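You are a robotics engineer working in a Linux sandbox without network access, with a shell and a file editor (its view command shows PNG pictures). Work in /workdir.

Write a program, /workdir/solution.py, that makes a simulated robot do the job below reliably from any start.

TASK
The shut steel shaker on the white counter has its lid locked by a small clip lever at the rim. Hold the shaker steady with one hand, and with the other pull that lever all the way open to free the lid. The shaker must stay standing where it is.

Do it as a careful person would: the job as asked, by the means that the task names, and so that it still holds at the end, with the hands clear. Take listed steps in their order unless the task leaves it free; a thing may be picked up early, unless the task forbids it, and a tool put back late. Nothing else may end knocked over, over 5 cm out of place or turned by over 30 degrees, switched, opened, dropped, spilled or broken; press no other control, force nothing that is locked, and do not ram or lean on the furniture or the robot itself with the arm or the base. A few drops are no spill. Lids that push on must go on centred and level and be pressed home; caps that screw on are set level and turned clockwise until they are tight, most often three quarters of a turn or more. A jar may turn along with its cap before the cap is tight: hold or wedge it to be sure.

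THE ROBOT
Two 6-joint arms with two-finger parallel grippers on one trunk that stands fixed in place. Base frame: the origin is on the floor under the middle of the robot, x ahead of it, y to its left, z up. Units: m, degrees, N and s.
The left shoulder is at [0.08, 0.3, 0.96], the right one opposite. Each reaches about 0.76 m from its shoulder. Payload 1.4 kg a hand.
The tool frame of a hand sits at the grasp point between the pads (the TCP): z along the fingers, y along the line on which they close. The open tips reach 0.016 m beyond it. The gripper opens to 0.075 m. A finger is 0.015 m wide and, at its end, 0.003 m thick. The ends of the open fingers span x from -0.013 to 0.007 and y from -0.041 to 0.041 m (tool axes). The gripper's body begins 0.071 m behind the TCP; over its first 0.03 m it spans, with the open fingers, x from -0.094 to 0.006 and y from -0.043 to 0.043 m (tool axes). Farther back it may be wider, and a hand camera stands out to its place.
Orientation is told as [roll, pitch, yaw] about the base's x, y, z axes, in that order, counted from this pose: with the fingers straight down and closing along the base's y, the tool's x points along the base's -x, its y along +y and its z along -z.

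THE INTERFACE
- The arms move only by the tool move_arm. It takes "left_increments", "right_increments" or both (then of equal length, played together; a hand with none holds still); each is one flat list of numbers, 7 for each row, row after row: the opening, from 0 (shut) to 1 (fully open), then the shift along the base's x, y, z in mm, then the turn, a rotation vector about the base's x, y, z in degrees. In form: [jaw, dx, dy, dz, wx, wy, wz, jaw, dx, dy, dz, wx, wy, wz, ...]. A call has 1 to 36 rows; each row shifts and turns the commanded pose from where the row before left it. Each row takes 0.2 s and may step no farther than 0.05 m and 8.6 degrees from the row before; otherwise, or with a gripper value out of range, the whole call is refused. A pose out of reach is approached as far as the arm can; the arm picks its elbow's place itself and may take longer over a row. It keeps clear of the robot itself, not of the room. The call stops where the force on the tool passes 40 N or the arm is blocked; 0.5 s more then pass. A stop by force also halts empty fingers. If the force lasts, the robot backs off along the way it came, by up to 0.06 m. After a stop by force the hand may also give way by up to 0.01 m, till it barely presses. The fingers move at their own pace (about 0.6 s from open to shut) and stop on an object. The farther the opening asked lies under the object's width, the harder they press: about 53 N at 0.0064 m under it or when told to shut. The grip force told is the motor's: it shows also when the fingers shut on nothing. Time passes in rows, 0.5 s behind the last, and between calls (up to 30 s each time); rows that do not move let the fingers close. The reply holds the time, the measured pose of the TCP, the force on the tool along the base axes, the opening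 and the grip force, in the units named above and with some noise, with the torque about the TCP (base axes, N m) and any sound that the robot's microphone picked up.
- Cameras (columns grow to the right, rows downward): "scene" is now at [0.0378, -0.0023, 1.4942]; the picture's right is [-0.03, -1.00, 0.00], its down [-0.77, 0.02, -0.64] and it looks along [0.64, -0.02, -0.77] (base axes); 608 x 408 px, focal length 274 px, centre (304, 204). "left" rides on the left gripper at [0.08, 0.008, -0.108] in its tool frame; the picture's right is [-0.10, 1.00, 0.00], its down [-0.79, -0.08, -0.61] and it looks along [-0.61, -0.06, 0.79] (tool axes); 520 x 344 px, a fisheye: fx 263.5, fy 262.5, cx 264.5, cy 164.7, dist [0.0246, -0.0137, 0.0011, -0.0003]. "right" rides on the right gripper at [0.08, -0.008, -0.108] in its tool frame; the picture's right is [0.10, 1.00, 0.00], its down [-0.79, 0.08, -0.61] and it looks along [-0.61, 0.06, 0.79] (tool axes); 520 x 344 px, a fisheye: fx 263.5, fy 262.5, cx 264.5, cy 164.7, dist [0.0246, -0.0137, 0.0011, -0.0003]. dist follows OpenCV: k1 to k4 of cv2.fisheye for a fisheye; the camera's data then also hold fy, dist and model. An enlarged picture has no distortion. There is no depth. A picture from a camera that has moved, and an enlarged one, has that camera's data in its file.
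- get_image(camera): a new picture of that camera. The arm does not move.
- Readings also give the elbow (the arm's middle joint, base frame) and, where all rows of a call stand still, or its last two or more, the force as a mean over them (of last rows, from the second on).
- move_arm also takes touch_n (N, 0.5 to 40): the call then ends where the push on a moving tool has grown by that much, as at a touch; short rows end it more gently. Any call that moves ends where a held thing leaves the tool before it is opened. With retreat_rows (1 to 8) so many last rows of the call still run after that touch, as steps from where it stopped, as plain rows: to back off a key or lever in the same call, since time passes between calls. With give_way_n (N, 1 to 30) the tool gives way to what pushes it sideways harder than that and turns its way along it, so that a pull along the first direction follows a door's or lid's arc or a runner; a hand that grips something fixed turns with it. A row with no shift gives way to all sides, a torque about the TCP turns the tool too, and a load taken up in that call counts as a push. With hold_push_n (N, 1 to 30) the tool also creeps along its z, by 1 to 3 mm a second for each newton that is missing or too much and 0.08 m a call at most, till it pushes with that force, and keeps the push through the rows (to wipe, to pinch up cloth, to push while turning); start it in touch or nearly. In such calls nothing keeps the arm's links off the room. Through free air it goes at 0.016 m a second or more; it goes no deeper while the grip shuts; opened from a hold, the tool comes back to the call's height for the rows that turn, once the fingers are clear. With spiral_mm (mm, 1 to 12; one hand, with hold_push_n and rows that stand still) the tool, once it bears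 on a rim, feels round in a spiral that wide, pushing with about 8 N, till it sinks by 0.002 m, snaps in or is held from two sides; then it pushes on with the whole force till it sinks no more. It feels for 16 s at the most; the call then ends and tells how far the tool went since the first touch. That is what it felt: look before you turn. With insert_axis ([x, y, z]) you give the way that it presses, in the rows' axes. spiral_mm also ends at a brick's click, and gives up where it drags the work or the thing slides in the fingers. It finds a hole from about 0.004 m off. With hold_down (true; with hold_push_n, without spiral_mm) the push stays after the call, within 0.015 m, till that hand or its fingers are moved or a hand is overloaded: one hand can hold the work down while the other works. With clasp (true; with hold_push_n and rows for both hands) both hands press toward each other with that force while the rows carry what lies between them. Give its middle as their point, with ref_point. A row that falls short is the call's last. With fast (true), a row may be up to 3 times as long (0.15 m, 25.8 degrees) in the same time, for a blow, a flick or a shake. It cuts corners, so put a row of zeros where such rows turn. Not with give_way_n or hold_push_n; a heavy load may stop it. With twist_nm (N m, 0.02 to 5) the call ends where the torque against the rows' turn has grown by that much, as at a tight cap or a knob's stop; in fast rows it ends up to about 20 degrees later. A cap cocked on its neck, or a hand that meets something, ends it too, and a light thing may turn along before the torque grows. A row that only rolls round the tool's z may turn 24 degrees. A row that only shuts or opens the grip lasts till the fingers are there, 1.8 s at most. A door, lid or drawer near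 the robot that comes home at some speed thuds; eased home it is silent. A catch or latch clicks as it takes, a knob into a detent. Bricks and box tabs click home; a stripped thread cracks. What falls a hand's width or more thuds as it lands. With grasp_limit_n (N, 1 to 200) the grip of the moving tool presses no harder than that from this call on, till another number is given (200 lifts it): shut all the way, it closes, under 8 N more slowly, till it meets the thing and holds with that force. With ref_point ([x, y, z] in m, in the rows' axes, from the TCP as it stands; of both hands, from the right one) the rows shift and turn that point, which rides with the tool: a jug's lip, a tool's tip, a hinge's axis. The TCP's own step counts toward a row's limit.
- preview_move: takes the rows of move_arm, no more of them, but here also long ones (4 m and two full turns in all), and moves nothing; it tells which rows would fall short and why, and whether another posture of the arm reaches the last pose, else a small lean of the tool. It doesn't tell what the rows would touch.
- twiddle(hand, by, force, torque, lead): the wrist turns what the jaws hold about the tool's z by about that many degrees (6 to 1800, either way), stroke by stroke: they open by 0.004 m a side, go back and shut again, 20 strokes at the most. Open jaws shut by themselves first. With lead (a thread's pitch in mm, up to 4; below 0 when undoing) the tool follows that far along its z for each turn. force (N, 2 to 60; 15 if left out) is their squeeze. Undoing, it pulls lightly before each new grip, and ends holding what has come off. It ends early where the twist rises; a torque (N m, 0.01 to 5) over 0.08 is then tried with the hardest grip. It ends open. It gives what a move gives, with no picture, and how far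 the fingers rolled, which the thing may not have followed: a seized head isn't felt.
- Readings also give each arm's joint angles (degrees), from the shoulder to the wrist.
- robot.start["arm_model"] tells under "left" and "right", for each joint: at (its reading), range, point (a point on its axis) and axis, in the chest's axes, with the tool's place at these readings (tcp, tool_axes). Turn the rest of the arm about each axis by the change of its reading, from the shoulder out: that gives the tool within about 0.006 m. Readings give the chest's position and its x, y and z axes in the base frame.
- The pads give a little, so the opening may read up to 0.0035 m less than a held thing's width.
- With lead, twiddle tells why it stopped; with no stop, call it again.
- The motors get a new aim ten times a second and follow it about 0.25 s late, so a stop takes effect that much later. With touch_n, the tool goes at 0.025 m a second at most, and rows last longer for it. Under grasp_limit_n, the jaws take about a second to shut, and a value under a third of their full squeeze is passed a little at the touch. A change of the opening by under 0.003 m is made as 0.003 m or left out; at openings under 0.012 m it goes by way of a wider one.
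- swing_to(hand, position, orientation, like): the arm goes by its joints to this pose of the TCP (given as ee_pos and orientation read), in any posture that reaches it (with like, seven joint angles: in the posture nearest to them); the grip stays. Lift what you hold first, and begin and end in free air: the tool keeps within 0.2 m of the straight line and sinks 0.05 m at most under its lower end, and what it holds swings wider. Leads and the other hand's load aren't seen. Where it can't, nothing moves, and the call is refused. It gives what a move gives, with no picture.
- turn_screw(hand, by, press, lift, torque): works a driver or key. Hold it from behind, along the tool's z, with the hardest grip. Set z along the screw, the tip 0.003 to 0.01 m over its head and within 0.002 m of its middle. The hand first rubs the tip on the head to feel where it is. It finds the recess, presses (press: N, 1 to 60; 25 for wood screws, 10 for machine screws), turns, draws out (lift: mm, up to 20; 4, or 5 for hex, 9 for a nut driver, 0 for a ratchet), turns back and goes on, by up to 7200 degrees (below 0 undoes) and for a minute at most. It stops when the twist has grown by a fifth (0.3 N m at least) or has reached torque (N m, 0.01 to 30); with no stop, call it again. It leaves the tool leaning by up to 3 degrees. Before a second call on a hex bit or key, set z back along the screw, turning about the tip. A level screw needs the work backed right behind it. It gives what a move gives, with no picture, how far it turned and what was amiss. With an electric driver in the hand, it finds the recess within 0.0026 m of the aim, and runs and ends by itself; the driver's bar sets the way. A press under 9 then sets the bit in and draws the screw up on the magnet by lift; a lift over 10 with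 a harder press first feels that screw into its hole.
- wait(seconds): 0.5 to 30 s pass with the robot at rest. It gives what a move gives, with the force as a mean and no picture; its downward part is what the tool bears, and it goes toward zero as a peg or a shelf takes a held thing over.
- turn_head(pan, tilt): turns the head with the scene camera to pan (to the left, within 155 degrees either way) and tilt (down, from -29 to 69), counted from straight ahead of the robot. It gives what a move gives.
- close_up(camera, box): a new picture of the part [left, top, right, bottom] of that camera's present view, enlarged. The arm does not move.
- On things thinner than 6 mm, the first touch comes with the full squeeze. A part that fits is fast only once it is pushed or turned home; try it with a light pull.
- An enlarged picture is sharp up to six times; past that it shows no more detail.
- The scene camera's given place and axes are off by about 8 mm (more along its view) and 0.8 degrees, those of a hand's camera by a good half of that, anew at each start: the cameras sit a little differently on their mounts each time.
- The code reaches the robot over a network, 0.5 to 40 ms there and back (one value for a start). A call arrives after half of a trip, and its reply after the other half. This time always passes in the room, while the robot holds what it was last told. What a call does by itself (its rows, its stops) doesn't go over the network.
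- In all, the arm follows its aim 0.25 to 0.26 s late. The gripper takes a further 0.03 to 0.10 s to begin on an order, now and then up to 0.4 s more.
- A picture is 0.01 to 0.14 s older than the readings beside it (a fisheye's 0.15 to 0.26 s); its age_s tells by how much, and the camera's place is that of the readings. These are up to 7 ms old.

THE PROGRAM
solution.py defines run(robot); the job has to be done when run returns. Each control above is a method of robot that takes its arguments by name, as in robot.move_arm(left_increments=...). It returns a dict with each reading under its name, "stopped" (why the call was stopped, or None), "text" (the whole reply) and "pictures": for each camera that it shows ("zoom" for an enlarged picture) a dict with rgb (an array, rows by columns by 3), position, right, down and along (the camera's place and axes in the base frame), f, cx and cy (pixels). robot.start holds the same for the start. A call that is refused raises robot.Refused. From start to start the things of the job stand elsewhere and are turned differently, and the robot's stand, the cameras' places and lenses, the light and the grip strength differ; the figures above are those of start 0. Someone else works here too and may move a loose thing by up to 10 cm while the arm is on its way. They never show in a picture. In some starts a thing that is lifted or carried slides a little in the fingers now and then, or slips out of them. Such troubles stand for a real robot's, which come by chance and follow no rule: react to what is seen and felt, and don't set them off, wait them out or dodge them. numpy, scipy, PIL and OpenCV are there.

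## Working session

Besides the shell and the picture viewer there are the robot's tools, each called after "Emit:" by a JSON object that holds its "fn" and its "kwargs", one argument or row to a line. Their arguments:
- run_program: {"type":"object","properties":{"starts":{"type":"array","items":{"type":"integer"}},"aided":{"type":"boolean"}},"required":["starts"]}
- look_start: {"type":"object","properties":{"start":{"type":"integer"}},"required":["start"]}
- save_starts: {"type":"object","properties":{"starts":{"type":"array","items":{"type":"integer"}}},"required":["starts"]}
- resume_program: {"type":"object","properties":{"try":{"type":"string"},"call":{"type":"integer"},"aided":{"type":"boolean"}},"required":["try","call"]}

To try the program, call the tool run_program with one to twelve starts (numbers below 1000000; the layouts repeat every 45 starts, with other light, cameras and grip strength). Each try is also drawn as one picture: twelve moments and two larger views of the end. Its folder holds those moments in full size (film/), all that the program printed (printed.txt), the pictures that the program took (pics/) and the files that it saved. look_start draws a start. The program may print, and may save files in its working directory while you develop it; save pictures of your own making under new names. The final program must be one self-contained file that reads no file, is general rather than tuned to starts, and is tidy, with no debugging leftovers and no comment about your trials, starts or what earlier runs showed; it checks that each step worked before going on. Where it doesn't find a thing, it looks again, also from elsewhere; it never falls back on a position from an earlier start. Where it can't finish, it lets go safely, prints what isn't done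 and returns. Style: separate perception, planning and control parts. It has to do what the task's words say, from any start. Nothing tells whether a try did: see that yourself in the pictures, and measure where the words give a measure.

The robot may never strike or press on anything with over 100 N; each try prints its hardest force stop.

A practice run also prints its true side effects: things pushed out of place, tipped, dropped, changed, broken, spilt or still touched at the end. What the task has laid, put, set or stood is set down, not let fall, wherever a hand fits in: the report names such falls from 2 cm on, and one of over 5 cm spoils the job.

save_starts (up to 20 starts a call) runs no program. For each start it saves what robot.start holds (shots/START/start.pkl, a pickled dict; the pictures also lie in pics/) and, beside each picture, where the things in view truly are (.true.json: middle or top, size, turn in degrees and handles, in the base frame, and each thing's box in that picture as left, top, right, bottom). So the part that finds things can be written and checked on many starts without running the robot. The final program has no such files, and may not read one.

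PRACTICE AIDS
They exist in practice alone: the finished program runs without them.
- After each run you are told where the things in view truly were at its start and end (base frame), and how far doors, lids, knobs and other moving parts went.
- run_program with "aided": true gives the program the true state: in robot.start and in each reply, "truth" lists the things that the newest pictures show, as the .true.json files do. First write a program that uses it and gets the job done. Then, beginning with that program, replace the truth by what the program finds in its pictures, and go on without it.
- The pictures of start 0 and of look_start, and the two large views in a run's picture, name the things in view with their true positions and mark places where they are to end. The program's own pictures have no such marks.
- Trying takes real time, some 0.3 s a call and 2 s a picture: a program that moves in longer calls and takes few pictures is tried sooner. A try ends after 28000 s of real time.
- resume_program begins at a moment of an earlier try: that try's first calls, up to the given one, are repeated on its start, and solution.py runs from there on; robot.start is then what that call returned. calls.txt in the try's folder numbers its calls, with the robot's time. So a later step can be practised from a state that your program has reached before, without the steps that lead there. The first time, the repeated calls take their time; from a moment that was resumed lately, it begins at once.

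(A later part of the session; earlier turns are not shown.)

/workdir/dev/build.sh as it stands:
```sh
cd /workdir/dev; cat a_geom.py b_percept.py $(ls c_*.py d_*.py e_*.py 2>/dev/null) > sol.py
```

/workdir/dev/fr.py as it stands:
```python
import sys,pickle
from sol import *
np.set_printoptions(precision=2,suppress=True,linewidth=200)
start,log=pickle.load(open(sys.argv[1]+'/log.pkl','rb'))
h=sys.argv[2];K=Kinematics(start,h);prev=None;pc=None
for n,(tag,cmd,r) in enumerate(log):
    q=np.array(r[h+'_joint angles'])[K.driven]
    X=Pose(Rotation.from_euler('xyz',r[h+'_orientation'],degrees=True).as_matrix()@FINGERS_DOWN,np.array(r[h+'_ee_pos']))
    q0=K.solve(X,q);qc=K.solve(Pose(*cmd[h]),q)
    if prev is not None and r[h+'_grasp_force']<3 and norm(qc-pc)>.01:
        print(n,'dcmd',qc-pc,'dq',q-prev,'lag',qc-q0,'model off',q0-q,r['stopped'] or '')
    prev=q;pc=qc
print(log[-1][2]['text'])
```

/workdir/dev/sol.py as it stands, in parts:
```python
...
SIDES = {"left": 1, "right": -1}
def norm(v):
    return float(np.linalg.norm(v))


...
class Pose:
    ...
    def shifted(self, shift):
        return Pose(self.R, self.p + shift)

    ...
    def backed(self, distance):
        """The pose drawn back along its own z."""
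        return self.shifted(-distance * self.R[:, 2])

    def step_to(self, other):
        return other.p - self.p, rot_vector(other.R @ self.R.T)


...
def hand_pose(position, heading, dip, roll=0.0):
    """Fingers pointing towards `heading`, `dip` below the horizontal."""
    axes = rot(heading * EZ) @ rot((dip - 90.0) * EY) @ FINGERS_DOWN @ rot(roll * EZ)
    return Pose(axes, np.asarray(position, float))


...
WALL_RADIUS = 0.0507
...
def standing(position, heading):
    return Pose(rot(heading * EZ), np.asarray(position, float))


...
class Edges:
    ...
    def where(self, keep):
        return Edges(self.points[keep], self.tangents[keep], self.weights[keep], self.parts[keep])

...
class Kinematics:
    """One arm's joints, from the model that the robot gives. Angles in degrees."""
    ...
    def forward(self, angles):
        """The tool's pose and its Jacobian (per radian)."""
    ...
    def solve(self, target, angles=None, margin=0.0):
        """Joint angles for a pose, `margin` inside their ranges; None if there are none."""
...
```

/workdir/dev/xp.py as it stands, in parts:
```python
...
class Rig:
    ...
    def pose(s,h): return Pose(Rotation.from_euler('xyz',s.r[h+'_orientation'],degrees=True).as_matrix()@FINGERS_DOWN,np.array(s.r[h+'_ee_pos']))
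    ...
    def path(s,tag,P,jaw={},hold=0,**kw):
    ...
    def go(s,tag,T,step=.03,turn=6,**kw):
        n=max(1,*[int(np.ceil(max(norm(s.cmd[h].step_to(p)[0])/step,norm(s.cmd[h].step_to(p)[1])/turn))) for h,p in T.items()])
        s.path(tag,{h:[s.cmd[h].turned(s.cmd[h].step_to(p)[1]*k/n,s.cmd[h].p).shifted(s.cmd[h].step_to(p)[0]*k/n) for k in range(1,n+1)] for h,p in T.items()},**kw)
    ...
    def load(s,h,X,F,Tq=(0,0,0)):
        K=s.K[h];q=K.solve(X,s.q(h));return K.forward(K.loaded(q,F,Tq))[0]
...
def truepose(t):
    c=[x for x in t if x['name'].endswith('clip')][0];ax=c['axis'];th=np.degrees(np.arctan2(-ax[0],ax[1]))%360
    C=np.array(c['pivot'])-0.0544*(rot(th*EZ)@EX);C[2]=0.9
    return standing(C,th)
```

```bash
cd /workdir/dev; sed -i 's/^    if prev is not None and/    if qc is None or q0 is None: print(n,"noIK",q,r["stopped"]);continue\n    if prev is not None and/' fr.py; python fr.py ../runs/014_start0 left | cut -c1-200 | head -100
```

```text
0 noIK [-8.1  0.2 92.7 87.5 89.7 -8.5] None
2 dcmd [ -3.79 -19.68  23.75 -24.88 -26.33 -21.43] dq [ -3.4 -19.5  21.9 -24.2 -25.3 -20.8] lag [-0.64  0.45 -1.33  0.77 -0.96 -0.44] model off [-0.02  0.07 -0.12  0.08  0.04 -0.05] 
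4 dcmd [ 42.5   24.62   2.68 -41.02  13.84  13.75] dq [ 42.1  24.8   2.7 -40.7  13.2  13.3] lag [-0.11  0.29 -1.45  0.46 -0.24  0.09] model off [-0.05  0.05 -0.02  0.07 -0.04 -0.04] 
10 dcmd [  2.44  14.75 -13.1   -0.04   2.9   -3.3 ] dq [  2.4  14.6 -13.   -0.6   2.6  -2.7] lag [-0.11  0.37 -1.46  1.06  0.01 -0.49] model off [-0.01  0.02 -0.01  0.02  0.01 -0.05] 
11 dcmd [-0.19  0.48 -1.66  1.2  -0.17 -0.09] dq [-0.1  0.4 -1.5  0.4  0.  -0.1] lag [-0.15  0.44 -1.6   1.89 -0.09 -0.5 ] model off [-0.05  0.03 -0.03 -0.   -0.07 -0.03] 
12 dcmd [-0.03 -0.47  1.18 -0.71 -0.03 -0.01] dq [-0.1  0.   0.   0.   0.   0. ] lag [-0.15  0.01 -0.48  1.19 -0.09 -0.49] model off [ 0.02 -0.01  0.03 -0.01 -0.1  -0.05] 
13 dcmd [ 0.17  2.1   0.79 -4.71 -0.06  0.26] dq [ 0.1  1.8  0.7 -4.   0.  -0.3] lag [-0.09  0.3  -0.24  0.39 -0.29  0.01] model off [ 0.03  0.   -0.13  0.08  0.05  0.01] 
14 dcmd [-0.01  0.03  0.47 -0.5  -0.01 -0.  ] dq [ 0.   0.   0.3 -0.3  0.   0. ] lag [-0.04  0.29  0.01  0.15 -0.24  0.03] model off [-0.04  0.04 -0.21  0.12 -0.01 -0.01] 
15 dcmd [ 0.06 -0.01  0.25 -0.25  0.05  0.02] dq [ 0.1  0.   0.4 -0.4  0.1  0. ] lag [-0.09  0.33 -0.22  0.45 -0.28  0.02] model off [-0.03 -0.   -0.12 -0.03 -0.02  0.02] 
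33 dcmd [-0.37 -4.01  3.36  0.67 -0.32 -0.17] dq [-0.2 -2.   2.5  0.8 -0.1  0. ] lag [-0.06 -1.31 -0.52  1.71  0.42 -0.03] model off [ 0.02 -0.01 -0.09  0.04  0.02 -0.02] 
34 dcmd [-0.24 -1.94  6.27 -7.43 -0.77  0.24] dq [ 0.  -2.3  6.3 -6.8 -0.1  0. ] lag [-0.24 -0.96 -0.67  1.14 -0.26  0.15] model off [-0.04 -0.01  0.03 -0.02  0.03  0.04] 
35 dcmd [-0.2  -0.63 -1.51  2.15 -0.18 -0.09] dq [-0.2 -0.9 -0.1  1.3 -0.1  0. ] lag [-0.23 -0.78 -1.87  1.84 -0.27  0.12] model off [-0.05  0.09 -0.18  0.13 -0.04 -0.02] 
36 dcmd [ 0.02  0.35 -1.67  1.31  0.01  0.01] dq [ 0.   0.1 -1.7  1.4  0.   0. ] lag [-0.23 -0.42 -2.02  1.93 -0.24  0.11] model off [-0.04 -0.02  0.   -0.06 -0.06 -0.01] 
37 dcmd [ 0.48  4.67 -1.12 -3.31  0.65  0.33] dq [ 0.3  3.7 -1.5 -2.2  0.5  0.1] lag [-0.07  0.5  -1.66  0.76 -0.21  0.36] model off [-0.01  0.03  0.02  0.01  0.06 -0.02] 
38 dcmd [ 0.03  0.78 -2.36  1.59  0.03  0.01] dq [ 0.   0.9 -2.3  0.8  0.   0. ] lag [-0.02  0.43 -1.57  1.49 -0.12  0.4 ] model off [-0.03 -0.02 -0.13  0.06 -0.   -0.05] 
39 dcmd [ 0.02 -0.56  1.37 -0.81  0.02  0.01] dq [ 0.1 -0.1  0.1 -0.1  0.1  0. ] lag [-0.05 -0.08 -0.29  0.72 -0.14  0.39] model off [-0.08  0.03 -0.13  0.12 -0.06 -0.03] 
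40 dcmd [-0.03 -0.5   1.26 -0.75 -0.03 -0.01] dq [ 0.   0.   1.4 -0.6  0.   0. ] lag [-0.13 -0.55 -0.5   0.55 -0.18  0.36] model off [-0.03 -0.01 -0.06  0.13 -0.05 -0.01] 
41 dcmd [-0.09  0.07 -1.63  1.57 -0.08 -0.04] dq [ 0.   0.  -0.5  0.8  0.   0. ] lag [-0.18 -0.52 -1.51  1.32 -0.25  0.36] model off [-0.06  0.04 -0.2   0.13 -0.05 -0.05] 
59 dcmd [-0.36 -4.    3.36  0.67 -0.32 -0.18] dq [-0.2 -3.   2.3  0.4 -0.1  0. ] lag [-0.26 -0.66 -1.43  2.5   0.16  0.03] model off [-0.    0.04  0.01  0.01 -0.   -0.02] 
60 dcmd [ 0.02 -1.64  7.67 -9.09 -0.85  0.2 ] dq [ 0.  -1.2  7.1 -7.6 -0.2  0.1] lag [-0.22 -1.09 -0.78  0.97 -0.5   0.13] model off [-0.03  0.04 -0.08  0.05  0.   -0.01] 
61 dcmd [-0.08 -0.53 -2.23  2.77 -0.07 -0.03] dq [-0.1 -0.7 -1.   2.   0.   0. ] lag [-0.24 -0.94 -1.83  1.68 -0.54  0.14] model off [ 0.02  0.06 -0.26  0.11 -0.02 -0.06] 
62 dcmd [-0.01  0.22 -1.3   1.08 -0.01 -0.  ] dq [ 0.   0.  -1.3  0.8  0.   0. ] lag [-0.27 -0.59 -2.11  2.14 -0.62  0.1 ] model off [ 0.04 -0.07  0.02 -0.07  0.04 -0.02] 
63 dcmd [ 0.53  3.82  0.79 -4.73  1.02  0.52] dq [ 0.4  2.8 -0.2 -3.4  0.6  0.1] lag [-0.02  0.32 -0.94  0.55 -0.12  0.57] model off [-0.08  0.03 -0.15  0.19 -0.03 -0.08] 
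64 dcmd [ 0.07  0.34 -1.01  0.67  0.07  0.03] dq [ 0.1  0.3 -0.5  0.1  0.1  0. ] lag [-0.08  0.36 -1.55  1.33 -0.15  0.53] model off [-0.05  0.03 -0.06 -0.02 -0.03 -0.  ] 
65 dcmd [-0.07 -0.04 -0.36  0.41 -0.06 -0.03] dq [-0.1  0.   0.   0.   0.   0. ] lag [-0.14  0.34 -1.88  1.69 -0.2   0.5 ] model off [ 0.04  0.02 -0.09  0.02 -0.04 -0.01] 
66 dcmd [-0.06 -0.04 -0.29  0.34 -0.05 -0.02] dq [ 0.   0.  -0.3  0.1 -0.1  0. ] lag [-0.14  0.29 -1.93  1.9  -0.2   0.51] model off [-0.01  0.03 -0.03  0.06  0.01 -0.04] 
84 dcmd [-0.35 -4.03  3.41  0.64 -0.3  -0.17] dq [-0.2 -3.1  3.   0.3 -0.1  0. ] lag [-0.39 -0.7  -1.29  2.27  0.18  0.02] model off [ 0.02 -0.   -0.08  0.02 -0.04 -0.02] 
85 dcmd [-0.03 -2.24  8.42 -9.15 -0.62  0.32] dq [-0.1 -2.1  8.2 -8.1 -0.2  0.1] lag [-0.32 -0.89 -1.01  1.2  -0.36  0.22] model off [ 0.01  0.05 -0.14  0.04  0.08  0.  ] 
86 dcmd [-0.25 -0.45 -2.16  2.63 -0.23 -0.11] dq [-0.2 -0.7 -0.9  1.8  0.   0. ] lag [-0.27 -0.69 -2.25  2.02 -0.42  0.18] model off [-0.09  0.09 -0.16  0.05 -0.09 -0.06] 
87 dcmd [ 0.08  0.29 -1.5   1.21  0.08  0.04] dq [-0.1  0.1 -1.9  1.1  0.   0. ] lag [-0.24 -0.41 -1.89  2.12 -0.43  0.18] model off [ 0.06  0.   -0.12  0.05 -0.01 -0.03] 
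88 dcmd [ 2.4   4.21  0.4  -5.08  5.43  2.59] dq [ 2.2  3.4 -0.3 -3.3  4.8  2.4] lag [ 0.02  0.35 -1.19  0.3   0.2   0.33] model off [ 0.01  0.05 -0.12  0.11 -0.01  0.02] 
89 dcmd [-0.01  0.65 -2.01  1.36 -0.01 -0.01] dq [ 0.1  0.7 -1.8  0.2  0.1  0. ] lag [-0.07  0.32 -1.39  1.46  0.16  0.33] model off [-0.01  0.03 -0.13  0.1  -0.07  0.01] 
90 dcmd [-0.11 -0.51  1.19 -0.67 -0.1  -0.05] dq [ 0.  -0.1  0.1 -0.1  0.   0. ] lag [-0.17 -0.11 -0.41  1.02  0.08  0.26] model off [-0.02  0.05 -0.02 -0.03 -0.09  0.03] 
91 dcmd [-0.11 -0.49  1.15 -0.65 -0.1  -0.05] dq [-0.1  0.   1.3 -0.8 -0.1  0. ] lag [-0.21 -0.59 -0.44  1.02 -0.07  0.2 ] model off [ 0.01  0.04 -0.14  0.12  0.06  0.05] 
92 dcmd [ 0.   -0.18 -0.86  1.05  0.    0.  ] dq [0.1 0.  0.  0.1 0.  0.1] lag [-0.24 -0.73 -1.31  2.03 -0.01  0.23] model off [-0.06  0.   -0.14  0.05  0.   -0.08] 
110 dcmd [-0.13 -4.08  3.41  0.67 -0.12 -0.06] dq [ 0.  -2.9  2.4  0.5  0.   0.1] lag [-0.38 -1.23 -0.34  1.54 -0.1   0.38] model off [-0.03  0.03 -0.06  0.07 -0.04 -0.02] 
111 dcmd [  0.97  -6.89  22.88 -33.74   0.66   1.51] dq [  0.8  -6.7  22.8 -33.1   0.9   1.6] lag [-0.19 -1.35 -0.28  0.85 -0.39  0.28] model off [-0.04 -0.04 -0.04  0.12  0.01 -0.02] 
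112 dcmd [-0.07 -1.22 -1.19  2.4  -0.07 -0.01] dq [ 0.  -1.8  0.   1.3  0.   0. ] lag [-0.24 -0.83 -1.51  2.11 -0.41  0.27] model off [-0.06  0.03  0.   -0.04 -0.03 -0.02] 
113 dcmd [-0.06  0.4  -0.57  0.16 -0.06 -0.01] dq [ 0.   0.1 -0.2  0.   0.1  0. ] lag [-0.32 -0.48 -1.89  2.23 -0.49  0.25] model off [-0.03 -0.03  0.01 -0.01 -0.1  -0.01] 
114 dcmd [-0.51  4.71 -2.6  -1.7  -1.04 -0.25] dq [-0.3  4.1 -2.9 -0.7 -0.6 -0.1] lag [-0.62  0.13 -1.5   1.2  -1.14  0.06] model off [ 0.05 -0.02 -0.08  0.03  0.1   0.03] 
115 dcmd [-0.37  0.17 -1.69  1.52 -0.36 -0.06] dq [-0.6  0.1 -2.3  1.5 -0.9  0. ] lag [-0.33  0.15 -0.93  1.22 -0.43  0.07] model off [-0.    0.03 -0.04  0.03 -0.07 -0.05] 
116 dcmd [ 0.1  -0.07  1.23 -1.15  0.09  0.02] dq [ 0.1  0.   0.2 -0.4  0.   0. ] lag [-0.25  0.07  0.07  0.5  -0.24  0.06] model off [-0.09  0.04 -0.01 -0.01 -0.17 -0.02] 
117 dcmd [ 0.03 -0.08  1.2  -1.13  0.03  0.  ] dq [ 0.   0.   1.4 -1.1  0.   0. ] lag [-0.33  0.03 -0.19  0.47 -0.43  0.04] model off [ 0.02 -0.    0.05 -0.01  0.05  0.  ] 
118 dcmd [-0.03 -0.02 -0.58  0.6  -0.03 -0.  ] dq [0. 0. 0. 0. 0. 0.] lag [-0.32  0.   -0.74  1.05 -0.42  0.04] model off [-0.02  0.    0.03  0.02  0.01 -0.01] 
126 dcmd [ 0.   -0.02  0.03 -0.02  0.    0.  ] dq [ 0.   0.  -0.2  0.6  0.1  0.1] lag [-0.19  0.03 -1.09  1.64  0.2   0.29] model off [-0.   -0.01 -0.14  0.12 -0.01  0.  ] 
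127 dcmd [-0.17 -4.31  4.29  0.04 -0.17 -0.04] dq [-0.1 -3.1  3.4  0.2  0.   0. ] lag [-0.24 -1.25 -0.37  1.66  0.13  0.24] model off [-0.02  0.06  0.03 -0.07 -0.1   0.01] 
128 dcmd [-0.13 -0.02  5.14 -8.46 -0.27  0.17] dq [-0.1  0.   5.4 -8.   0.1  0.1] lag [-0.35 -1.21 -0.49  1.03 -0.4   0.37] model off [ 0.05 -0.01 -0.11  0.1   0.05 -0.05] 
129 dcmd [-0.29 -1.1  -1.26  2.36 -0.28 -0.05] dq [-0.1 -1.4 -0.3  1.9  0.   0. ] lag [-0.49 -0.97 -1.53  1.48 -0.54  0.31] model off [-0.    0.05 -0.03  0.11 -0.09 -0.05] 
130 dcmd [-0.12  0.25 -1.36  1.11 -0.12 -0.02] dq [-0.1  0.1 -1.5  0.9 -0.1  0. ] lag [-0.49 -0.74 -1.31  1.71 -0.61  0.31] model off [-0.02 -0.02 -0.1   0.09 -0.04 -0.06] 
131 dcmd [ 0.56  5.42 -2.37 -2.91  0.46  0.11] dq [ 0.3  4.6 -2.4 -2.   0.1  0. ] lag [-0.2   0.12 -1.27  0.73 -0.23  0.4 ] model off [-0.05 -0.06 -0.12  0.16 -0.06 -0.05] 
132 dcmd [-0.14  0.21 -1.77  1.57 -0.13 -0.02] dq [-0.1  0.  -1.5  0.5  0.   0. ] lag [-0.28  0.28 -1.66  1.96 -0.35  0.34] model off [-0.01 -0.01  0.   -0.01 -0.07 -0.01] 
133 dcmd [-0.06  0.02  0.73 -0.75 -0.06 -0.01] dq [ 0.   0.2  0.1 -0.1  0.   0. ] lag [-0.3   0.14 -0.91  1.24 -0.38  0.35] model off [-0.05 -0.04 -0.13  0.07 -0.1  -0.03] 
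134 dcmd [-0.02 -0.11  0.61 -0.5  -0.02 -0.  ] dq [ 0.   0.   0.1 -0.3  0.   0. ] lag [-0.31  0.   -0.42  1.01 -0.39  0.35] model off [-0.06 -0.02 -0.1   0.1  -0.11 -0.03] 
135 dcmd [-0.01 -0.14  0.6  -0.46 -0.01 -0.  ] dq [-0.1  0.   0.5 -0.4  0.   0. ] lag [-0.29 -0.13 -0.41  1.02 -0.37  0.35] model off [ 0.01 -0.03 -0.01  0.04 -0.15 -0.04] 
clock: 223.2
left_ee_pos: [0.5089, -0.0363, 1.0526]
left_orientation: [54.2, -84.4, -94.7]
left_contact_force: [0.3, 0.3, -0.5]
left_moment: [0.12, 0.13, -0.03]
left_opening: 0.0158
left_grasp_force: 16.3
left_joint angles: [35.9, 16.2, 0.0, 111.8, -34.7, 85.6, -4.8]
left_elbow: [0.1361, 0.2451, 1.2141]
right_ee_pos: [0.5662, -0.077, 1.0837]
right_orientation: [1.8, -66.6, 35.9]
right_contact_force: [-0.9, 0.0, 0.8]
right_moment: [0.07, -0.1, 0.03]
right_opening: 0.0185
right_grasp_force: 0.0
right_joint angles: [19.2, 18.6, 0.0, 82.7, 13.2, 72.9, -6.9]
right_elbow: [0.1589, -0.2661, 1.2098]
left joints allow a turn about the tool's z of: [110.0, -120.0]
chest position: [-0.0001, -0.0, 0.9598]
chest axes: [[1.0, 0.0, 0.0], [0.0, 1.0, 0.0], [0.0, 0.0, 1.0]]
head pan, tilt: [-1.6, 50.0]
stopped in row 4 (left hand): the held thing left the tool; the commanded pose is now the measured one
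```

```bash
cd /workdir/dev; cat > reach2.py <<'E'
import pickle
from sol import *
L=pickle.load(open('layouts.pkl','rb'))
def corner(beta,dip,roll,w=.07):
    # upper tip on the lid, lower tip on the wall
    d=np.radians(dip); ru=WALL_RADIUS-w*np.sin(d); zu=np.interp(ru,[.025,.04,.052],[.172,.166,.162])
    mid=np.array([(ru+WALL_RADIUS)/2,0,zu-w*np.cos(d)/2])
    return standing(np.zeros(3),beta)@hand_pose(mid,180,dip,roll).backed(.015)
for n,(C,th) in enumerate(L):
    d=pickle.load(open(f'../shots/{n}/start.pkl','rb'));K={s:Kinematics(d,s) for s in SIDES}
    S=standing(C,th);out=f'{n:2d} {C[:2].round(2)} {th:.0f}'
    for P,H in (('left','right'),('right','left')):
        q0=np.array([0,20,100,0,90,0.])
        ok=[dip for dip in range(-20,50,5) if K[P].solve(S@hand_pose([.056,0,.16],180,dip).backed(.015),q0,4) is not None and K[P].solve(S@hand_pose([.056,0,.16],180,dip).backed(.09),q0,4) is not None]
        if not ok: continue
        out+=f' | P {P[0]} {ok[0]}..{ok[-1]} H:'
        for beta in (65,80,95,110):
            b=beta*SIDES[P]
            ok=[dip for dip in range(5,45,5) if K[H].solve(S@corner(b,dip,90),q0,4) is not None and K[H].solve(S@corner(b,dip,-90),q0,4) is not None]
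            out+=f' {beta}:{ok[0]}..{ok[-1]}' if ok else f' {beta}:-'
    print(out)
E
sh build.sh; time python reach2.py
```

```text
 0 [ 0.56 -0.08] 136 | P l -15..45 H: 65:5..40 80:5..40 95:5..40 110:5..10
 1 [0.49 0.11] 111 | P l 5..40 H: 65:5..10 80:5..30 95:5..40 110:5..40
 2 [0.63 0.  ] 119 | P l -15..30 H: 65:5..35 80:5..40 95:5..40 110:5..40
 3 [ 0.53 -0.25] 156 | P l -20..20 H: 65:5..20 80:5..5 95:- 110:- | P r -5..45 H: 65:- 80:- 95:- 110:-
 4 [ 0.63 -0.04] 198 | P l -10..15 H: 65:5..5 80:- 95:- 110:- | P r -15..45 H: 65:5..40 80:5..30 95:5..10 110:-
 5 [ 0.47 -0.11] 126 | P l -15..45 H: 65:5..40 80:5..40 95:5..40 110:5..25
 6 [0.6  0.02] 226 | P r -15..40 H: 65:5..40 80:5..40 95:5..40 110:5..20
 7 [ 0.65 -0.14] 189 | P l -15..-5 H: 65:- 80:- 95:- 110:- | P r -15..45 H: 65:5..20 80:5..5 95:- 110:-
 8 [ 0.67 -0.09] 121 | P l -20..15 H: 65:5..40 80:5..40 95:5..40 110:5..30
 9 [0.61 0.11] 220 | P r -15..35 H: 65:5..40 80:5..40 95:5..20 110:5..5
10 [0.4  0.15] 121 | P l 10..45 H: 65:5..10 80:5..30 95:5..40 110:5..40
11 [0.49 0.2 ] 239 | P r -15..35 H: 65:5..40 80:5..40 95:5..40 110:5..10
12 [ 0.6  -0.02] 156 | P l -15..45 H: 65:5..40 80:5..40 95:5..15 110:5..5 | P r -5..15 H: 65:- 80:- 95:- 110:-
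13 [ 0.7  -0.08] 237 | P r -15..20 H: 65:5..15 80:5..25 95:5..25 110:5..15
14 [ 0.47 -0.14] 208 | P r -5..45 H: 65:5..40 80:5..40 95:5..40 110:5..25
15 [ 0.6  -0.04] 255 | P r -5..20 H: 65:5..15 80:5..35 95:5..40 110:5..40
16 [ 0.63 -0.03] 194 | P l -10..15 H: 65:5..5 80:- 95:- 110:- | P r -15..40 H: 65:5..35 80:5..25 95:5..5 110:-
17 [ 0.74 -0.  ] 132 | P l -20..15 H: 65:5..25 80:5..25 95:5..15 110:-
18 [ 0.55 -0.14] 251 | P r 10..20 H: 65:5..10 80:5..30 95:5..40 110:5..40
19 [0.53 0.1 ] 144 | P l -10..45 H: 65:5..40 80:5..40 95:5..40 110:5..25
20 [0.57 0.03] 131 | P l -10..45 H: 65:5..40 80:5..40 95:5..40 110:5..40
21 [ 0.56 -0.03] 252 | P r -5..35 H: 65:5..15 80:5..40 95:5..40 110:5..40
22 [0.56 0.01] 227 | P r -10..45 H: 65:5..40 80:5..40 95:5..40 110:5..25
23 [ 0.6  -0.01] 198 | P l -5..20 H: 65:5..5 80:- 95:- 110:- | P r -15..45 H: 65:5..40 80:5..30 95:5..10 110:-
24 [ 0.5  -0.17] 110 | P l -15..35 H: 65:5..40 80:5..40 95:5..40 110:5..40
25 [ 0.63 -0.12] 163 | P l -20..25 H: 65:5..35 80:5..10 95:- 110:- | P r -10..40 H: 65:- 80:- 95:- 110:-
26 [0.62 0.07] 257 | P r -15..15 H: 65:5..25 80:5..40 95:5..40 110:5..40
27 [0.62 0.06] 146 | P l -15..45 H: 65:5..40 80:5..40 95:5..30 110:5..15
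28 [0.53 0.2 ] 202 | P l -5..45 H: 65:5..15 80:- 95:- 110:- | P r -15..30 H: 65:5..25 80:5..5 95:- 110:-
29 [0.65 0.1 ] 131 | P l -10..35 H: 65:5..25 80:5..35 95:5..30 110:5..20
30 [0.58 0.03] 210 | P r -15..45 H: 65:5..40 80:5..40 95:5..20 110:5..5
31 [0.51 0.01] 177 | P l -10..45 H: 65:5..40 80:5..10 95:- 110:- | P r -5..40 H: 65:5..20 80:5..5 95:- 110:-
32 [ 0.51 -0.11] 186 | P l -5..25 H: 65:5..5 80:- 95:- 110:- | P r -10..45 H: 65:5..40 80:5..30 95:5..10 110:-
33 [0.48 0.02] 141 | P l -15..45 H: 65:5..40 80:5..40 95:5..40 110:5..25
34 [ 0.61 -0.01] 207 | P r -15..45 H: 65:5..40 80:5..40 95:5..20 110:5..5
35 [ 0.49 -0.29] 184 | P r -5..45 H: 65:5..30 80:5..20 95:- 110:-
36 [ 0.46 -0.08] 212 | P r -5..45 H: 65:5..40 80:5..40 95:5..40 110:5..20
37 [ 0.71 -0.11] 189 | P r -15..35 H: 65:5..5 80:- 95:- 110:-
38 [0.58 0.  ] 128 | P l -10..45 H: 65:5..40 80:5..40 95:5..40 110:5..40
39 [0.54 0.11] 157 | P l -15..45 H: 65:5..40 80:5..40 95:5..30 110:5..10
40 [0.54 0.08] 151 | P l -10..45 H: 65:5..40 80:5..40 95:5..40 110:5..15
41 [0.61 0.04] 253 | P r -10..25 H: 65:5..25 80:5..40 95:5..40 110:5..40
42 [0.72 0.02] 155 | P l -20..30 H: 65:5..25 80:5..15 95:- 110:-
43 [ 0.62 -0.04] 117 | P l -15..30 H: 65:5..40 80:5..40 95:5..40 110:5..40
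44 [0.49 0.04] 184 | P l -5..45 H: 65:5..30 80:5..10 95:- 110:- | P r -5..45 H: 65:5..30 80:5..10 95:- 110:-
real	0m24.101s
user	0m22.148s
sys	0m0.179s
```

```bash
cd /workdir; cat > solution.py <<'E'
import sys,os; sys.path.insert(0,'/workdir/dev')
from xp import *
np.set_printoptions(precision=2,suppress=True,linewidth=200)
class Servo:
    def __init__(s,b,h): s.b=b;s.h=h;s.K=b.K[h];s.edge={1:np.zeros(6),-1:np.zeros(6)};s.last=np.zeros(6)
    def q(s): return s.K.solve(s.b.pose(s.h),s.b.q(s.h))
    def step(s,qc,**kw):
        q=s.q();s.b.go(None,{s.h:s.K.forward(qc)[0]},**kw);n=s.q();m=n-q
        for d in(1,-1):
            k=d*m>.15;s.edge[d][k]=(qc-n)[k];s.last[k]=d
    def settle(s,T,margin,**kw):
        errs=[]
        for i in range(8):
            q=s.q();e=s.K.solve(T,q)-q;qc=s.K.solve(s.b.cmd[s.h],q);lag=qc-q;d=np.sign(e)*(abs(e)>.04)
            err=s.b.pose(s.h).step_to(T)[0]; errs.append(norm(err)*1e3)
            if norm(err)<.0008: break
            edge=np.where(d>0,s.edge[1],s.edge[-1]);slack=np.clip(d*(edge-lag)-margin,0,1.5)
            s.step(qc+abs(d)*e+d*slack,**kw)
        return errs
def run(robot):
    b=Rig(robot); S=truepose(robot.start['truth'])
    b.go(None,{h:Pose(b.cmd[h].R,np.array([.28,k*.34,1.04])) for h,k in SIDES.items()})
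    b.go(None,{h:hand_pose([.36,k*.3,1.16],-k*20,35) for h,k in SIDES.items()})
    h='left';T0=hand_pose([.5,.1,1.15],-40,12);b.go(None,{h:T0});sv=Servo(b,h);g=np.random.default_rng(0)
    q=sv.q()
    for d in(1,-1): sv.step(q+3*d,hold=1)
    print(sv.edge)
    for margin,hold in((.2,0),(.2,2),(0,1),(.4,1)):
        print('margin',margin,'hold',hold)
        for k in range(8):
            T=T0.backed(.02*(k%2)).shifted(g.normal(0,.002,3))
            print('  ',np.array(sv.settle(T,margin,hold=hold,step=.01)))
        print(sv.edge)
E
```

```text
(no output)
```

Emit:
{"fn": "run_program", "kwargs": {
  "starts": [0,9],
  "aided": true
}}

```text
start 0: the program ran to its end; ended at 187 s after 183 calls; force stops 0; side effects: none; picture: runs/015_start0/film.png
truly, at the start (base frame, m): front steel shaker middle [0.564, -0.084, 0.982], turned -172.0 degrees; front steel shaker clip middle [0.522, -0.039, 1.05], turned to 0.0 degrees (shut 0.0, open 50.0); front steel shaker lid middle [0.563, -0.078, 1.058], turned to -0.0 degrees (shut 0.0, open 105.0)
truly, at the end (base frame, m): front steel shaker middle [0.564, -0.084, 0.982], turned -172.0 degrees; front steel shaker clip middle [0.522, -0.039, 1.05], turned to 0.0 degrees (shut 0.0, open 50.0); front steel shaker lid middle [0.563, -0.078, 1.058], turned to -0.0 degrees (shut 0.0, open 105.0)
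truly, parts that move: front steel shaker clip turns from 0 (shut) to 50 (open) degrees: 0 at the start, 0 to 0 on the way, 0 at the end; front steel shaker lid turns from 0 (shut) to 105 (open) degrees: -0 at the start, -0 to -0 on the way, -0 at the end
{1: array([ 0.24,  0.44, -1.25,  1.84,  0.27,  0.32]), -1: array([-0.01, -0.55, -1.86,  0.77, -0.03, -0.25])}
margin 0.2 hold 0
   [38.14  3.27  1.52  1.69  2.    1.69  0.95  0.93]
   [19.83  2.75  1.79  1.49  1.37  0.91  0.94  0.5 ]
   [20.8   8.04  2.67  2.79  0.59]
   [22.9   2.57  0.83  2.29  1.83  1.49  1.12  1.01]
   [19.24  2.44  0.88  3.79  1.15  1.66  1.09  0.91]
   [17.34  3.52  4.33  2.94  0.76]
   [20.15  3.96  5.15  2.8   1.11  1.98  1.64  0.49]
   [16.68  4.25  1.17  1.3   1.97  0.77]
{1: array([-0.16, -0.03, -0.69,  1.38, -0.29,  0.08]), -1: array([-0.3 , -0.77, -0.94,  1.02, -0.34, -0.11])}
margin 0.2 hold 2
   [18.32  4.01  1.64  1.74  1.73  2.72  1.11  1.02]
   [22.82  5.57  1.57  2.12  1.55  1.63  0.7 ]
   [19.35  2.29  1.07  0.7 ]
   [18.23  3.21  1.45  1.03  0.89  0.54]
   [18.38  5.34  4.96  1.73  1.93  0.98  1.35  1.39]
   [15.74  4.43  2.07  0.5 ]
   [18.44  3.61  1.33  1.28  1.33  1.39  0.91  0.4 ]
   [24.39  3.4   1.25  2.57  2.27  1.31  1.18  1.08]
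{1: array([-0.14,  0.09, -0.46,  1.61, -0.12,  0.21]), -1: array([-0.05, -0.85, -1.03,  0.77, -0.44, -0.1 ])}
margin 0 hold 1
   [24.38  3.27  1.47  3.36  0.5 ]
   [23.51  5.3   1.5   1.33  1.14  0.43]
   [19.85  1.54  2.26  1.34  3.04  0.44]
   [14.37  4.14  1.88  0.9   0.95  0.96  1.63  0.53]
   [17.68  2.11  1.69  0.46]
   [21.86  1.42  0.97  0.67]
   [22.56  2.94  1.39  1.17  0.3 ]
   [24.81  2.22  0.99  0.96  3.03  0.66]
{1: array([-0.2 , -0.01, -0.52,  1.32, -0.28,  0.05]), -1: array([-0.32, -0.94, -1.04,  1.13, -0.3 , -0.15])}
margin 0.4 hold 1
   [25.69  6.82  0.83  2.46  0.69]
   [23.87  5.08  1.39  1.91  1.64  1.77  3.07  1.12]
   [20.19  5.61  1.73  4.78  1.21  0.54]
   [18.57  0.95  1.32  1.56  0.75]
   [17.84  4.67  0.37]
   [15.09  3.02  1.01  3.89  1.22  1.04  2.18  1.88]
   [17.19  2.98  0.9   1.6   1.58  1.42  1.64  1.65]
   [20.79  5.    0.85  0.83  0.67]
{1: array([-0.19, -0.19, -0.45,  1.49, -0.32,  0.08]), -1: array([-0.24, -0.83, -0.88,  0.73, -0.41, -0.14])}

start 9: the program ran to its end; ended at 180 s after 175 calls; force stops 0; side effects: none; picture: runs/015_start9/film.png
truly, at the start (base frame, m): front steel shaker middle [0.617, 0.114, 0.982], turned -88.0 degrees; front steel shaker clip middle [0.567, 0.078, 1.05], turned to 0.0 degrees (shut 0.0, open 50.0); front steel shaker lid middle [0.611, 0.114, 1.058], turned to -0.0 degrees (shut 0.0, open 105.0)
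truly, at the end (base frame, m): front steel shaker middle [0.617, 0.114, 0.982], turned -88.0 degrees; front steel shaker clip middle [0.567, 0.078, 1.05], turned to 0.0 degrees (shut 0.0, open 50.0); front steel shaker lid middle [0.611, 0.114, 1.058], turned to -0.0 degrees (shut 0.0, open 105.0)
truly, parts that move: front steel shaker clip turns from 0 (shut) to 50 (open) degrees: 0 at the start, 0 to 0 on the way, 0 at the end; front steel shaker lid turns from 0 (shut) to 105 (open) degrees: -0 at the start, -0 to -0 on the way, -0 at the end
{1: array([ 0.05,  0.15, -0.58,  1.57,  0.15,  0.42]), -1: array([-0.28, -0.82, -1.61,  0.79, -0.28, -0.42])}
margin 0.2 hold 0
   [38.51  6.37  1.15  2.31  1.62  1.55  1.39  2.53]
   [18.79  1.74  1.91  0.75]
   [21.43  7.29  2.89  2.12  0.94  2.22  0.23]
   [23.16  2.65  0.34]
   [18.35  3.05  1.67  1.6   0.86  1.69  1.61  1.07]
   [17.95  7.25  1.3   1.03  0.47]
   [20.39  2.94  1.19  0.63]
   [17.37  2.48  1.83  1.62  1.76  1.19  2.47  0.87]
{1: array([-0.04,  0.18, -1.34,  1.24, -0.06,  0.15]), -1: array([-0.12, -0.57, -1.61,  0.65,  0.15, -0.01])}
margin 0.2 hold 2
   [19.28  2.47  2.56  2.72  2.82  1.22  0.51]
   [23.05  1.91  1.78  2.22  1.33  1.27  0.51]
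   [19.71  6.35  6.05  3.62  1.63  1.13  1.13  0.7 ]
   [18.65  4.88  3.59  1.72  0.88  0.88  0.27]
   [18.63  3.79  0.84  0.79]
   [16.5   5.73  2.79  1.41  1.34  1.97  0.85  0.7 ]
   [18.15  6.5   1.28  4.01  0.6 ]
   [23.78  4.41  2.58  2.48  1.37  1.93  2.27  1.99]
{1: array([ 0.21,  0.37, -0.91,  1.01,  0.13,  0.11]), -1: array([-0.1 , -0.42, -1.51,  0.98, -0.22, -0.23])}
margin 0 hold 1
   [24.54  1.84  0.76]
   [23.76  3.93  2.11  3.83  0.84  2.18  1.01  0.31]
   [19.66  3.33  1.2   1.42  1.57  0.69]
   [14.42  8.68  3.07  2.48  2.83  1.34  1.37  1.2 ]
   [17.97  3.47  3.58  3.38  3.09  1.17  1.3   1.1 ]
   [21.97  2.41  4.12  0.37]
   [21.66  3.66  1.61  1.67  1.98  1.66  0.54]
   [24.89  2.13  0.83  1.43  0.73]
{1: array([ 0.15,  0.49, -1.1 ,  1.66, -0.12,  0.07]), -1: array([-0.22, -0.39, -1.43,  1.07, -0.42, -0.09])}
margin 0.4 hold 1
   [25.44  5.11  1.29  0.85  0.81  0.75]
   [23.52  4.02  3.33  2.3   1.32  1.07  1.26  2.07]
   [20.13  6.11  2.53  1.87  1.45  1.62  1.25  1.1 ]
   [18.31  2.01  1.19  0.76]
   [17.59  3.08  0.78]
   [14.69  5.07  1.72  3.89  1.1   3.14  2.28  1.49]
   [15.92  3.31  0.44]
   [20.17  6.18  0.61]
{1: array([ 0.1 ,  0.6 , -0.88,  1.2 , -0.01,  0.24]), -1: array([-0.27, -0.48, -1.94,  0.62, -0.33, -0.04])}
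```

```bash
cd /workdir; cat runs/015_start0/printed.txt runs/015_start9/printed.txt | cut -c1-200
```

```text
{1: array([ 0.24,  0.44, -1.25,  1.84,  0.27,  0.32]), -1: array([-0.01, -0.55, -1.86,  0.77, -0.03, -0.25])}
margin 0.2 hold 0
   [38.14  3.27  1.52  1.69  2.    1.69  0.95  0.93]
   [19.83  2.75  1.79  1.49  1.37  0.91  0.94  0.5 ]
   [20.8   8.04  2.67  2.79  0.59]
   [22.9   2.57  0.83  2.29  1.83  1.49  1.12  1.01]
   [19.24  2.44  0.88  3.79  1.15  1.66  1.09  0.91]
   [17.34  3.52  4.33  2.94  0.76]
   [20.15  3.96  5.15  2.8   1.11  1.98  1.64  0.49]
   [16.68  4.25  1.17  1.3   1.97  0.77]
{1: array([-0.16, -0.03, -0.69,  1.38, -0.29,  0.08]), -1: array([-0.3 , -0.77, -0.94,  1.02, -0.34, -0.11])}
margin 0.2 hold 2
   [18.32  4.01  1.64  1.74  1.73  2.72  1.11  1.02]
   [22.82  5.57  1.57  2.12  1.55  1.63  0.7 ]
   [19.35  2.29  1.07  0.7 ]
   [18.23  3.21  1.45  1.03  0.89  0.54]
   [18.38  5.34  4.96  1.73  1.93  0.98  1.35  1.39]
   [15.74  4.43  2.07  0.5 ]
   [18.44  3.61  1.33  1.28  1.33  1.39  0.91  0.4 ]
   [24.39  3.4   1.25  2.57  2.27  1.31  1.18  1.08]
{1: array([-0.14,  0.09, -0.46,  1.61, -0.12,  0.21]), -1: array([-0.05, -0.85, -1.03,  0.77, -0.44, -0.1 ])}
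margin 0 hold 1
   [24.38  3.27  1.47  3.36  0.5 ]
   [23.51  5.3   1.5   1.33  1.14  0.43]
   [19.85  1.54  2.26  1.34  3.04  0.44]
   [14.37  4.14  1.88  0.9   0.95  0.96  1.63  0.53]
   [17.68  2.11  1.69  0.46]
   [21.86  1.42  0.97  0.67]
   [22.56  2.94  1.39  1.17  0.3 ]
   [24.81  2.22  0.99  0.96  3.03  0.66]
{1: array([-0.2 , -0.01, -0.52,  1.32, -0.28,  0.05]), -1: array([-0.32, -0.94, -1.04,  1.13, -0.3 , -0.15])}
margin 0.4 hold 1
   [25.69  6.82  0.83  2.46  0.69]
   [23.87  5.08  1.39  1.91  1.64  1.77  3.07  1.12]
   [20.19  5.61  1.73  4.78  1.21  0.54]
   [18.57  0.95  1.32  1.56  0.75]
   [17.84  4.67  0.37]
   [15.09  3.02  1.01  3.89  1.22  1.04  2.18  1.88]
   [17.19  2.98  0.9   1.6   1.58  1.42  1.64  1.65]
   [20.79  5.    0.85  0.83  0.67]
{1: array([-0.19, -0.19, -0.45,  1.49, -0.32,  0.08]), -1: array([-0.24, -0.83, -0.88,  0.73, -0.41, -0.14])}
{1: array([ 0.05,  0.15, -0.58,  1.57,  0.15,  0.42]), -1: array([-0.28, -0.82, -1.61,  0.79, -0.28, -0.42])}
margin 0.2 hold 0
   [38.51  6.37  1.15  2.31  1.62  1.55  1.39  2.53]
   [18.79  1.74  1.91  0.75]
   [21.43  7.29  2.89  2.12  0.94  2.22  0.23]
   [23.16  2.65  0.34]
   [18.35  3.05  1.67  1.6   0.86  1.69  1.61  1.07]
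   [17.95  7.25  1.3   1.03  0.47]
   [20.39  2.94  1.19  0.63]
   [17.37  2.48  1.83  1.62  1.76  1.19  2.47  0.87]
{1: array([-0.04,  0.18, -1.34,  1.24, -0.06,  0.15]), -1: array([-0.12, -0.57, -1.61,  0.65,  0.15, -0.01])}
margin 0.2 hold 2
   [19.28  2.47  2.56  2.72  2.82  1.22  0.51]
   [23.05  1.91  1.78  2.22  1.33  1.27  0.51]
   [19.71  6.35  6.05  3.62  1.63  1.13  1.13  0.7 ]
   [18.65  4.88  3.59  1.72  0.88  0.88  0.27]
   [18.63  3.79  0.84  0.79]
   [16.5   5.73  2.79  1.41  1.34  1.97  0.85  0.7 ]
   [18.15  6.5   1.28  4.01  0.6 ]
   [23.78  4.41  2.58  2.48  1.37  1.93  2.27  1.99]
{1: array([ 0.21,  0.37, -0.91,  1.01,  0.13,  0.11]), -1: array([-0.1 , -0.42, -1.51,  0.98, -0.22, -0.23])}
margin 0 hold 1
   [24.54  1.84  0.76]
   [23.76  3.93  2.11  3.83  0.84  2.18  1.01  0.31]
   [19.66  3.33  1.2   1.42  1.57  0.69]
   [14.42  8.68  3.07  2.48  2.83  1.34  1.37  1.2 ]
   [17.97  3.47  3.58  3.38  3.09  1.17  1.3   1.1 ]
   [21.97  2.41  4.12  0.37]
   [21.66  3.66  1.61  1.67  1.98  1.66  0.54]
   [24.89  2.13  0.83  1.43  0.73]
{1: array([ 0.15,  0.49, -1.1 ,  1.66, -0.12,  0.07]), -1: array([-0.22, -0.39, -1.43,  1.07, -0.42, -0.09])}
margin 0.4 hold 1
   [25.44  5.11  1.29  0.85  0.81  0.75]
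   [23.52  4.02  3.33  2.3   1.32  1.07  1.26  2.07]
   [20.13  6.11  2.53  1.87  1.45  1.62  1.25  1.1 ]
   [18.31  2.01  1.19  0.76]
   [17.59  3.08  0.78]
   [14.69  5.07  1.72  3.89  1.1   3.14  2.28  1.49]
   [15.92  3.31  0.44]
   [20.17  6.18  0.61]
{1: array([ 0.1 ,  0.6 , -0.88,  1.2 , -0.01,  0.24]), -1: array([-0.27, -0.48, -1.94,  0.62, -0.33, -0.04])}
```

```bash
cd /workdir; cat > solution.py <<'E'
import sys,os; sys.path.insert(0,'/workdir/dev')
from xp import *
def run(robot):
    b=Rig(robot)
    b.go(None,{h:Pose(b.cmd[h].R,np.array([.28,k*.34,1.04])) for h,k in SIDES.items()})
    b.go(None,{h:hand_pose([.36,k*.3,1.16],-k*20,35) for h,k in SIDES.items()})
    out=[]
    for roll in (0,90):
        b.go(None,{h:hand_pose([.42,k*.09,1.2],-k*60,5,roll) for h,k in SIDES.items()},hold=2)
        p=robot.close_up(camera='scene',box=[80,20,530,300])['pictures']['zoom']
        out.append((p,{h:(b.pose(h).R,b.pose(h).p,b.q(h)) for h in SIDES}))
    pickle.dump((robot.start,out),open('hands.pkl','wb'))
    # how near does the robot let the hands come
    def preview(T):
        a={}
        for h,p in T.items():
            d,w=b.cmd[h].step_to(p);a[h+'_increments']=[float(x) for x in [1,*(d*1e3),*w]]
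        return robot.preview_move(**a)
    S=standing([.52,0,.96],150)
    T=hand_pose([.056,0,.16],180,10).backed(.015)
    def corner(beta,dip,roll,w=.07):
        d=np.radians(dip); ru=WALL_RADIUS-w*np.sin(d); zu=np.interp(ru,[.025,.04,.052],[.172,.166,.162])
        mid=np.array([(ru+WALL_RADIUS)/2,0,zu-w*np.cos(d)/2])
        return standing(np.zeros(3),beta)@hand_pose(mid,180,dip,roll).backed(.015)
    for roll in (0,90,-90):
        b.go(None,{'left':S@T.backed(.08),'right':S@corner(85,20,roll).backed(.08)},hold=1)
        for beta in (75,65,55,45,35):
            r=preview({'left':S@T,'right':S@corner(beta,20,roll)}); print(roll,beta,r['text'][:600])
    print({k:v for k,v in r.items() if k!='text'})
E
```

```text
(no output)
```

Emit:
{"fn": "run_program", "kwargs": {
  "starts": [37],
  "aided": true
}}

```text
start 37: the program ran to its end; ended at 26 s after 24 calls; force stops 0; side effects: none; picture: runs/016_start37/film.png
truly, at the start (base frame, m): front steel shaker middle [0.713, -0.116, 0.982], turned -119.0 degrees; front steel shaker clip middle [0.652, -0.122, 1.05], turned to 0.0 degrees (shut 0.0, open 50.0)
truly, at the end (base frame, m): front steel shaker middle [0.713, -0.116, 0.982], turned -119.0 degrees; front steel shaker clip middle [0.652, -0.122, 1.05], turned to 0.0 degrees (shut 0.0, open 50.0); front steel shaker lid middle [0.708, -0.113, 1.058], turned to -0.0 degrees (shut 0.0, open 105.0)
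truly, parts that move: front steel shaker clip turns from 0 (shut) to 50 (open) degrees: 0 at the start, 0 to 0 on the way, 0 at the end; front steel shaker lid turns from 0 (shut) to 105 (open) degrees: -0 at the start, -0 to -0 on the way, -0 at the end
0 75 every row is in reach
0 65 every row is in reach
0 55 every row is in reach
0 45 every row is in reach
0 35 every row is in reach
90 75 every row is in reach
90 65 every row is in reach
90 55 every row is in reach
90 45 every row is in reach
90 35 every row is in reach
-90 75 every row is in reach
-90 65 every row is in reach
-90 55 every row is in reach
-90 45 every row is in reach
-90 35 every row is in reach
{'stopped': None, 'every row is in reach': '', 'truth': [{'name': 'front steel shaker', 'centre': [0.713, -0.116, 0.982], 'size': [0.105, 0.117, 0.164], 'yaw': -119.0, 'tilt': 0, 'foot_top_z': [0.9, 1.064]}, {'name': 'front steel shaker clip', 'centre': [0.652, -0.122, 1.05], 'handles': [[0.644, -0.123, 1.066]], 'moves': 'turns', 'axis': [0.15, -0.99, 0.0], 'pivot': [0.654, -0.121, 1.025], 'now': 0.0, 'shut_open': [0.0, 50.0]}, {'name': 'front steel shaker lid', 'centre': [0.708, -0.113, 1.058], 'handles': [[0.653, -0.082, 1.059]], 'moves': 'turns', 'axis': [0.49, 0.87, 0.0], 'pivot': [0.758, -0.141, 1.058], 'now': -0.0, 'shut_open': [0.0, 105.0]}], 'pictures': {}}
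```

```bash
cd /workdir; cat runs/016_start37/printed.txt | cut -c1-700; ls runs/016_start37/pics
```

```text
0 75 every row is in reach
0 65 every row is in reach
0 55 every row is in reach
0 45 every row is in reach
0 35 every row is in reach
90 75 every row is in reach
90 65 every row is in reach
90 55 every row is in reach
90 45 every row is in reach
90 35 every row is in reach
-90 75 every row is in reach
-90 65 every row is in reach
-90 55 every row is in reach
-90 45 every row is in reach
-90 35 every row is in reach
{'stopped': None, 'every row is in reach': '', 'truth': [{'name': 'front steel shaker', 'centre': [0.713, -0.116, 0.982], 'size': [0.105, 0.117, 0.164], 'yaw': -119.0, 'tilt': 0, 'foot_top_z': [0.9, 1.064]}, {'name': 'front steel shaker clip', 'centre': [0.652, -0.122, 1.05], 'handles': [[0.644, -0.123, 1.066]], 'moves': 'turns', 'axis': [0.15, -0.99, 0.0], 'pivot': [0.654, -0.121, 1.025], 'now': 0.0, 'shut_open': [0.0, 50.0]}, {'name': 'front steel shaker lid', 'centre': [0.708, -0.113, 1.058], 'handles': [[0.653, -0.082, 1.059]], 'moves': 'turns', 'axis': [0.49, 0.87, 0.0], 'pivot': [0.758, -0.141, 1.058], 'now': -0.0, 'shut_open': [0.0, 105.0]}], 'pictures': {}}
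000_left.json
000_left.png
000_right.json
000_right.png
000_scene.json
000_scene.png
005_zoom.json
005_zoom.png
007_zoom.json
007_zoom.png
```

```bash
cd /workdir/runs/016_start37; python - <<'E'
from PIL import Image
import numpy as np
ims=[Image.open(f).convert('RGB') for f in ('pics/005_zoom.png','pics/007_zoom.png','film/08_19s.png' if False else sorted(__import__('glob').glob('film/*.png'))[7],sorted(__import__('glob').glob('film/*.png'))[9])]
out=Image.new('RGB',(1800,1200))
for k,i in enumerate(ims):
    s=900/i.width;i=i.resize((900,int(i.height*s)),Image.BICUBIC);a=(np.asarray(i)/255.)**0.6*255
    out.paste(Image.fromarray(a.astype('uint8')),((k%2)*900,(k//2)*590))
out.save('/tmp/m.png')
E
```

```text
(no output)
```

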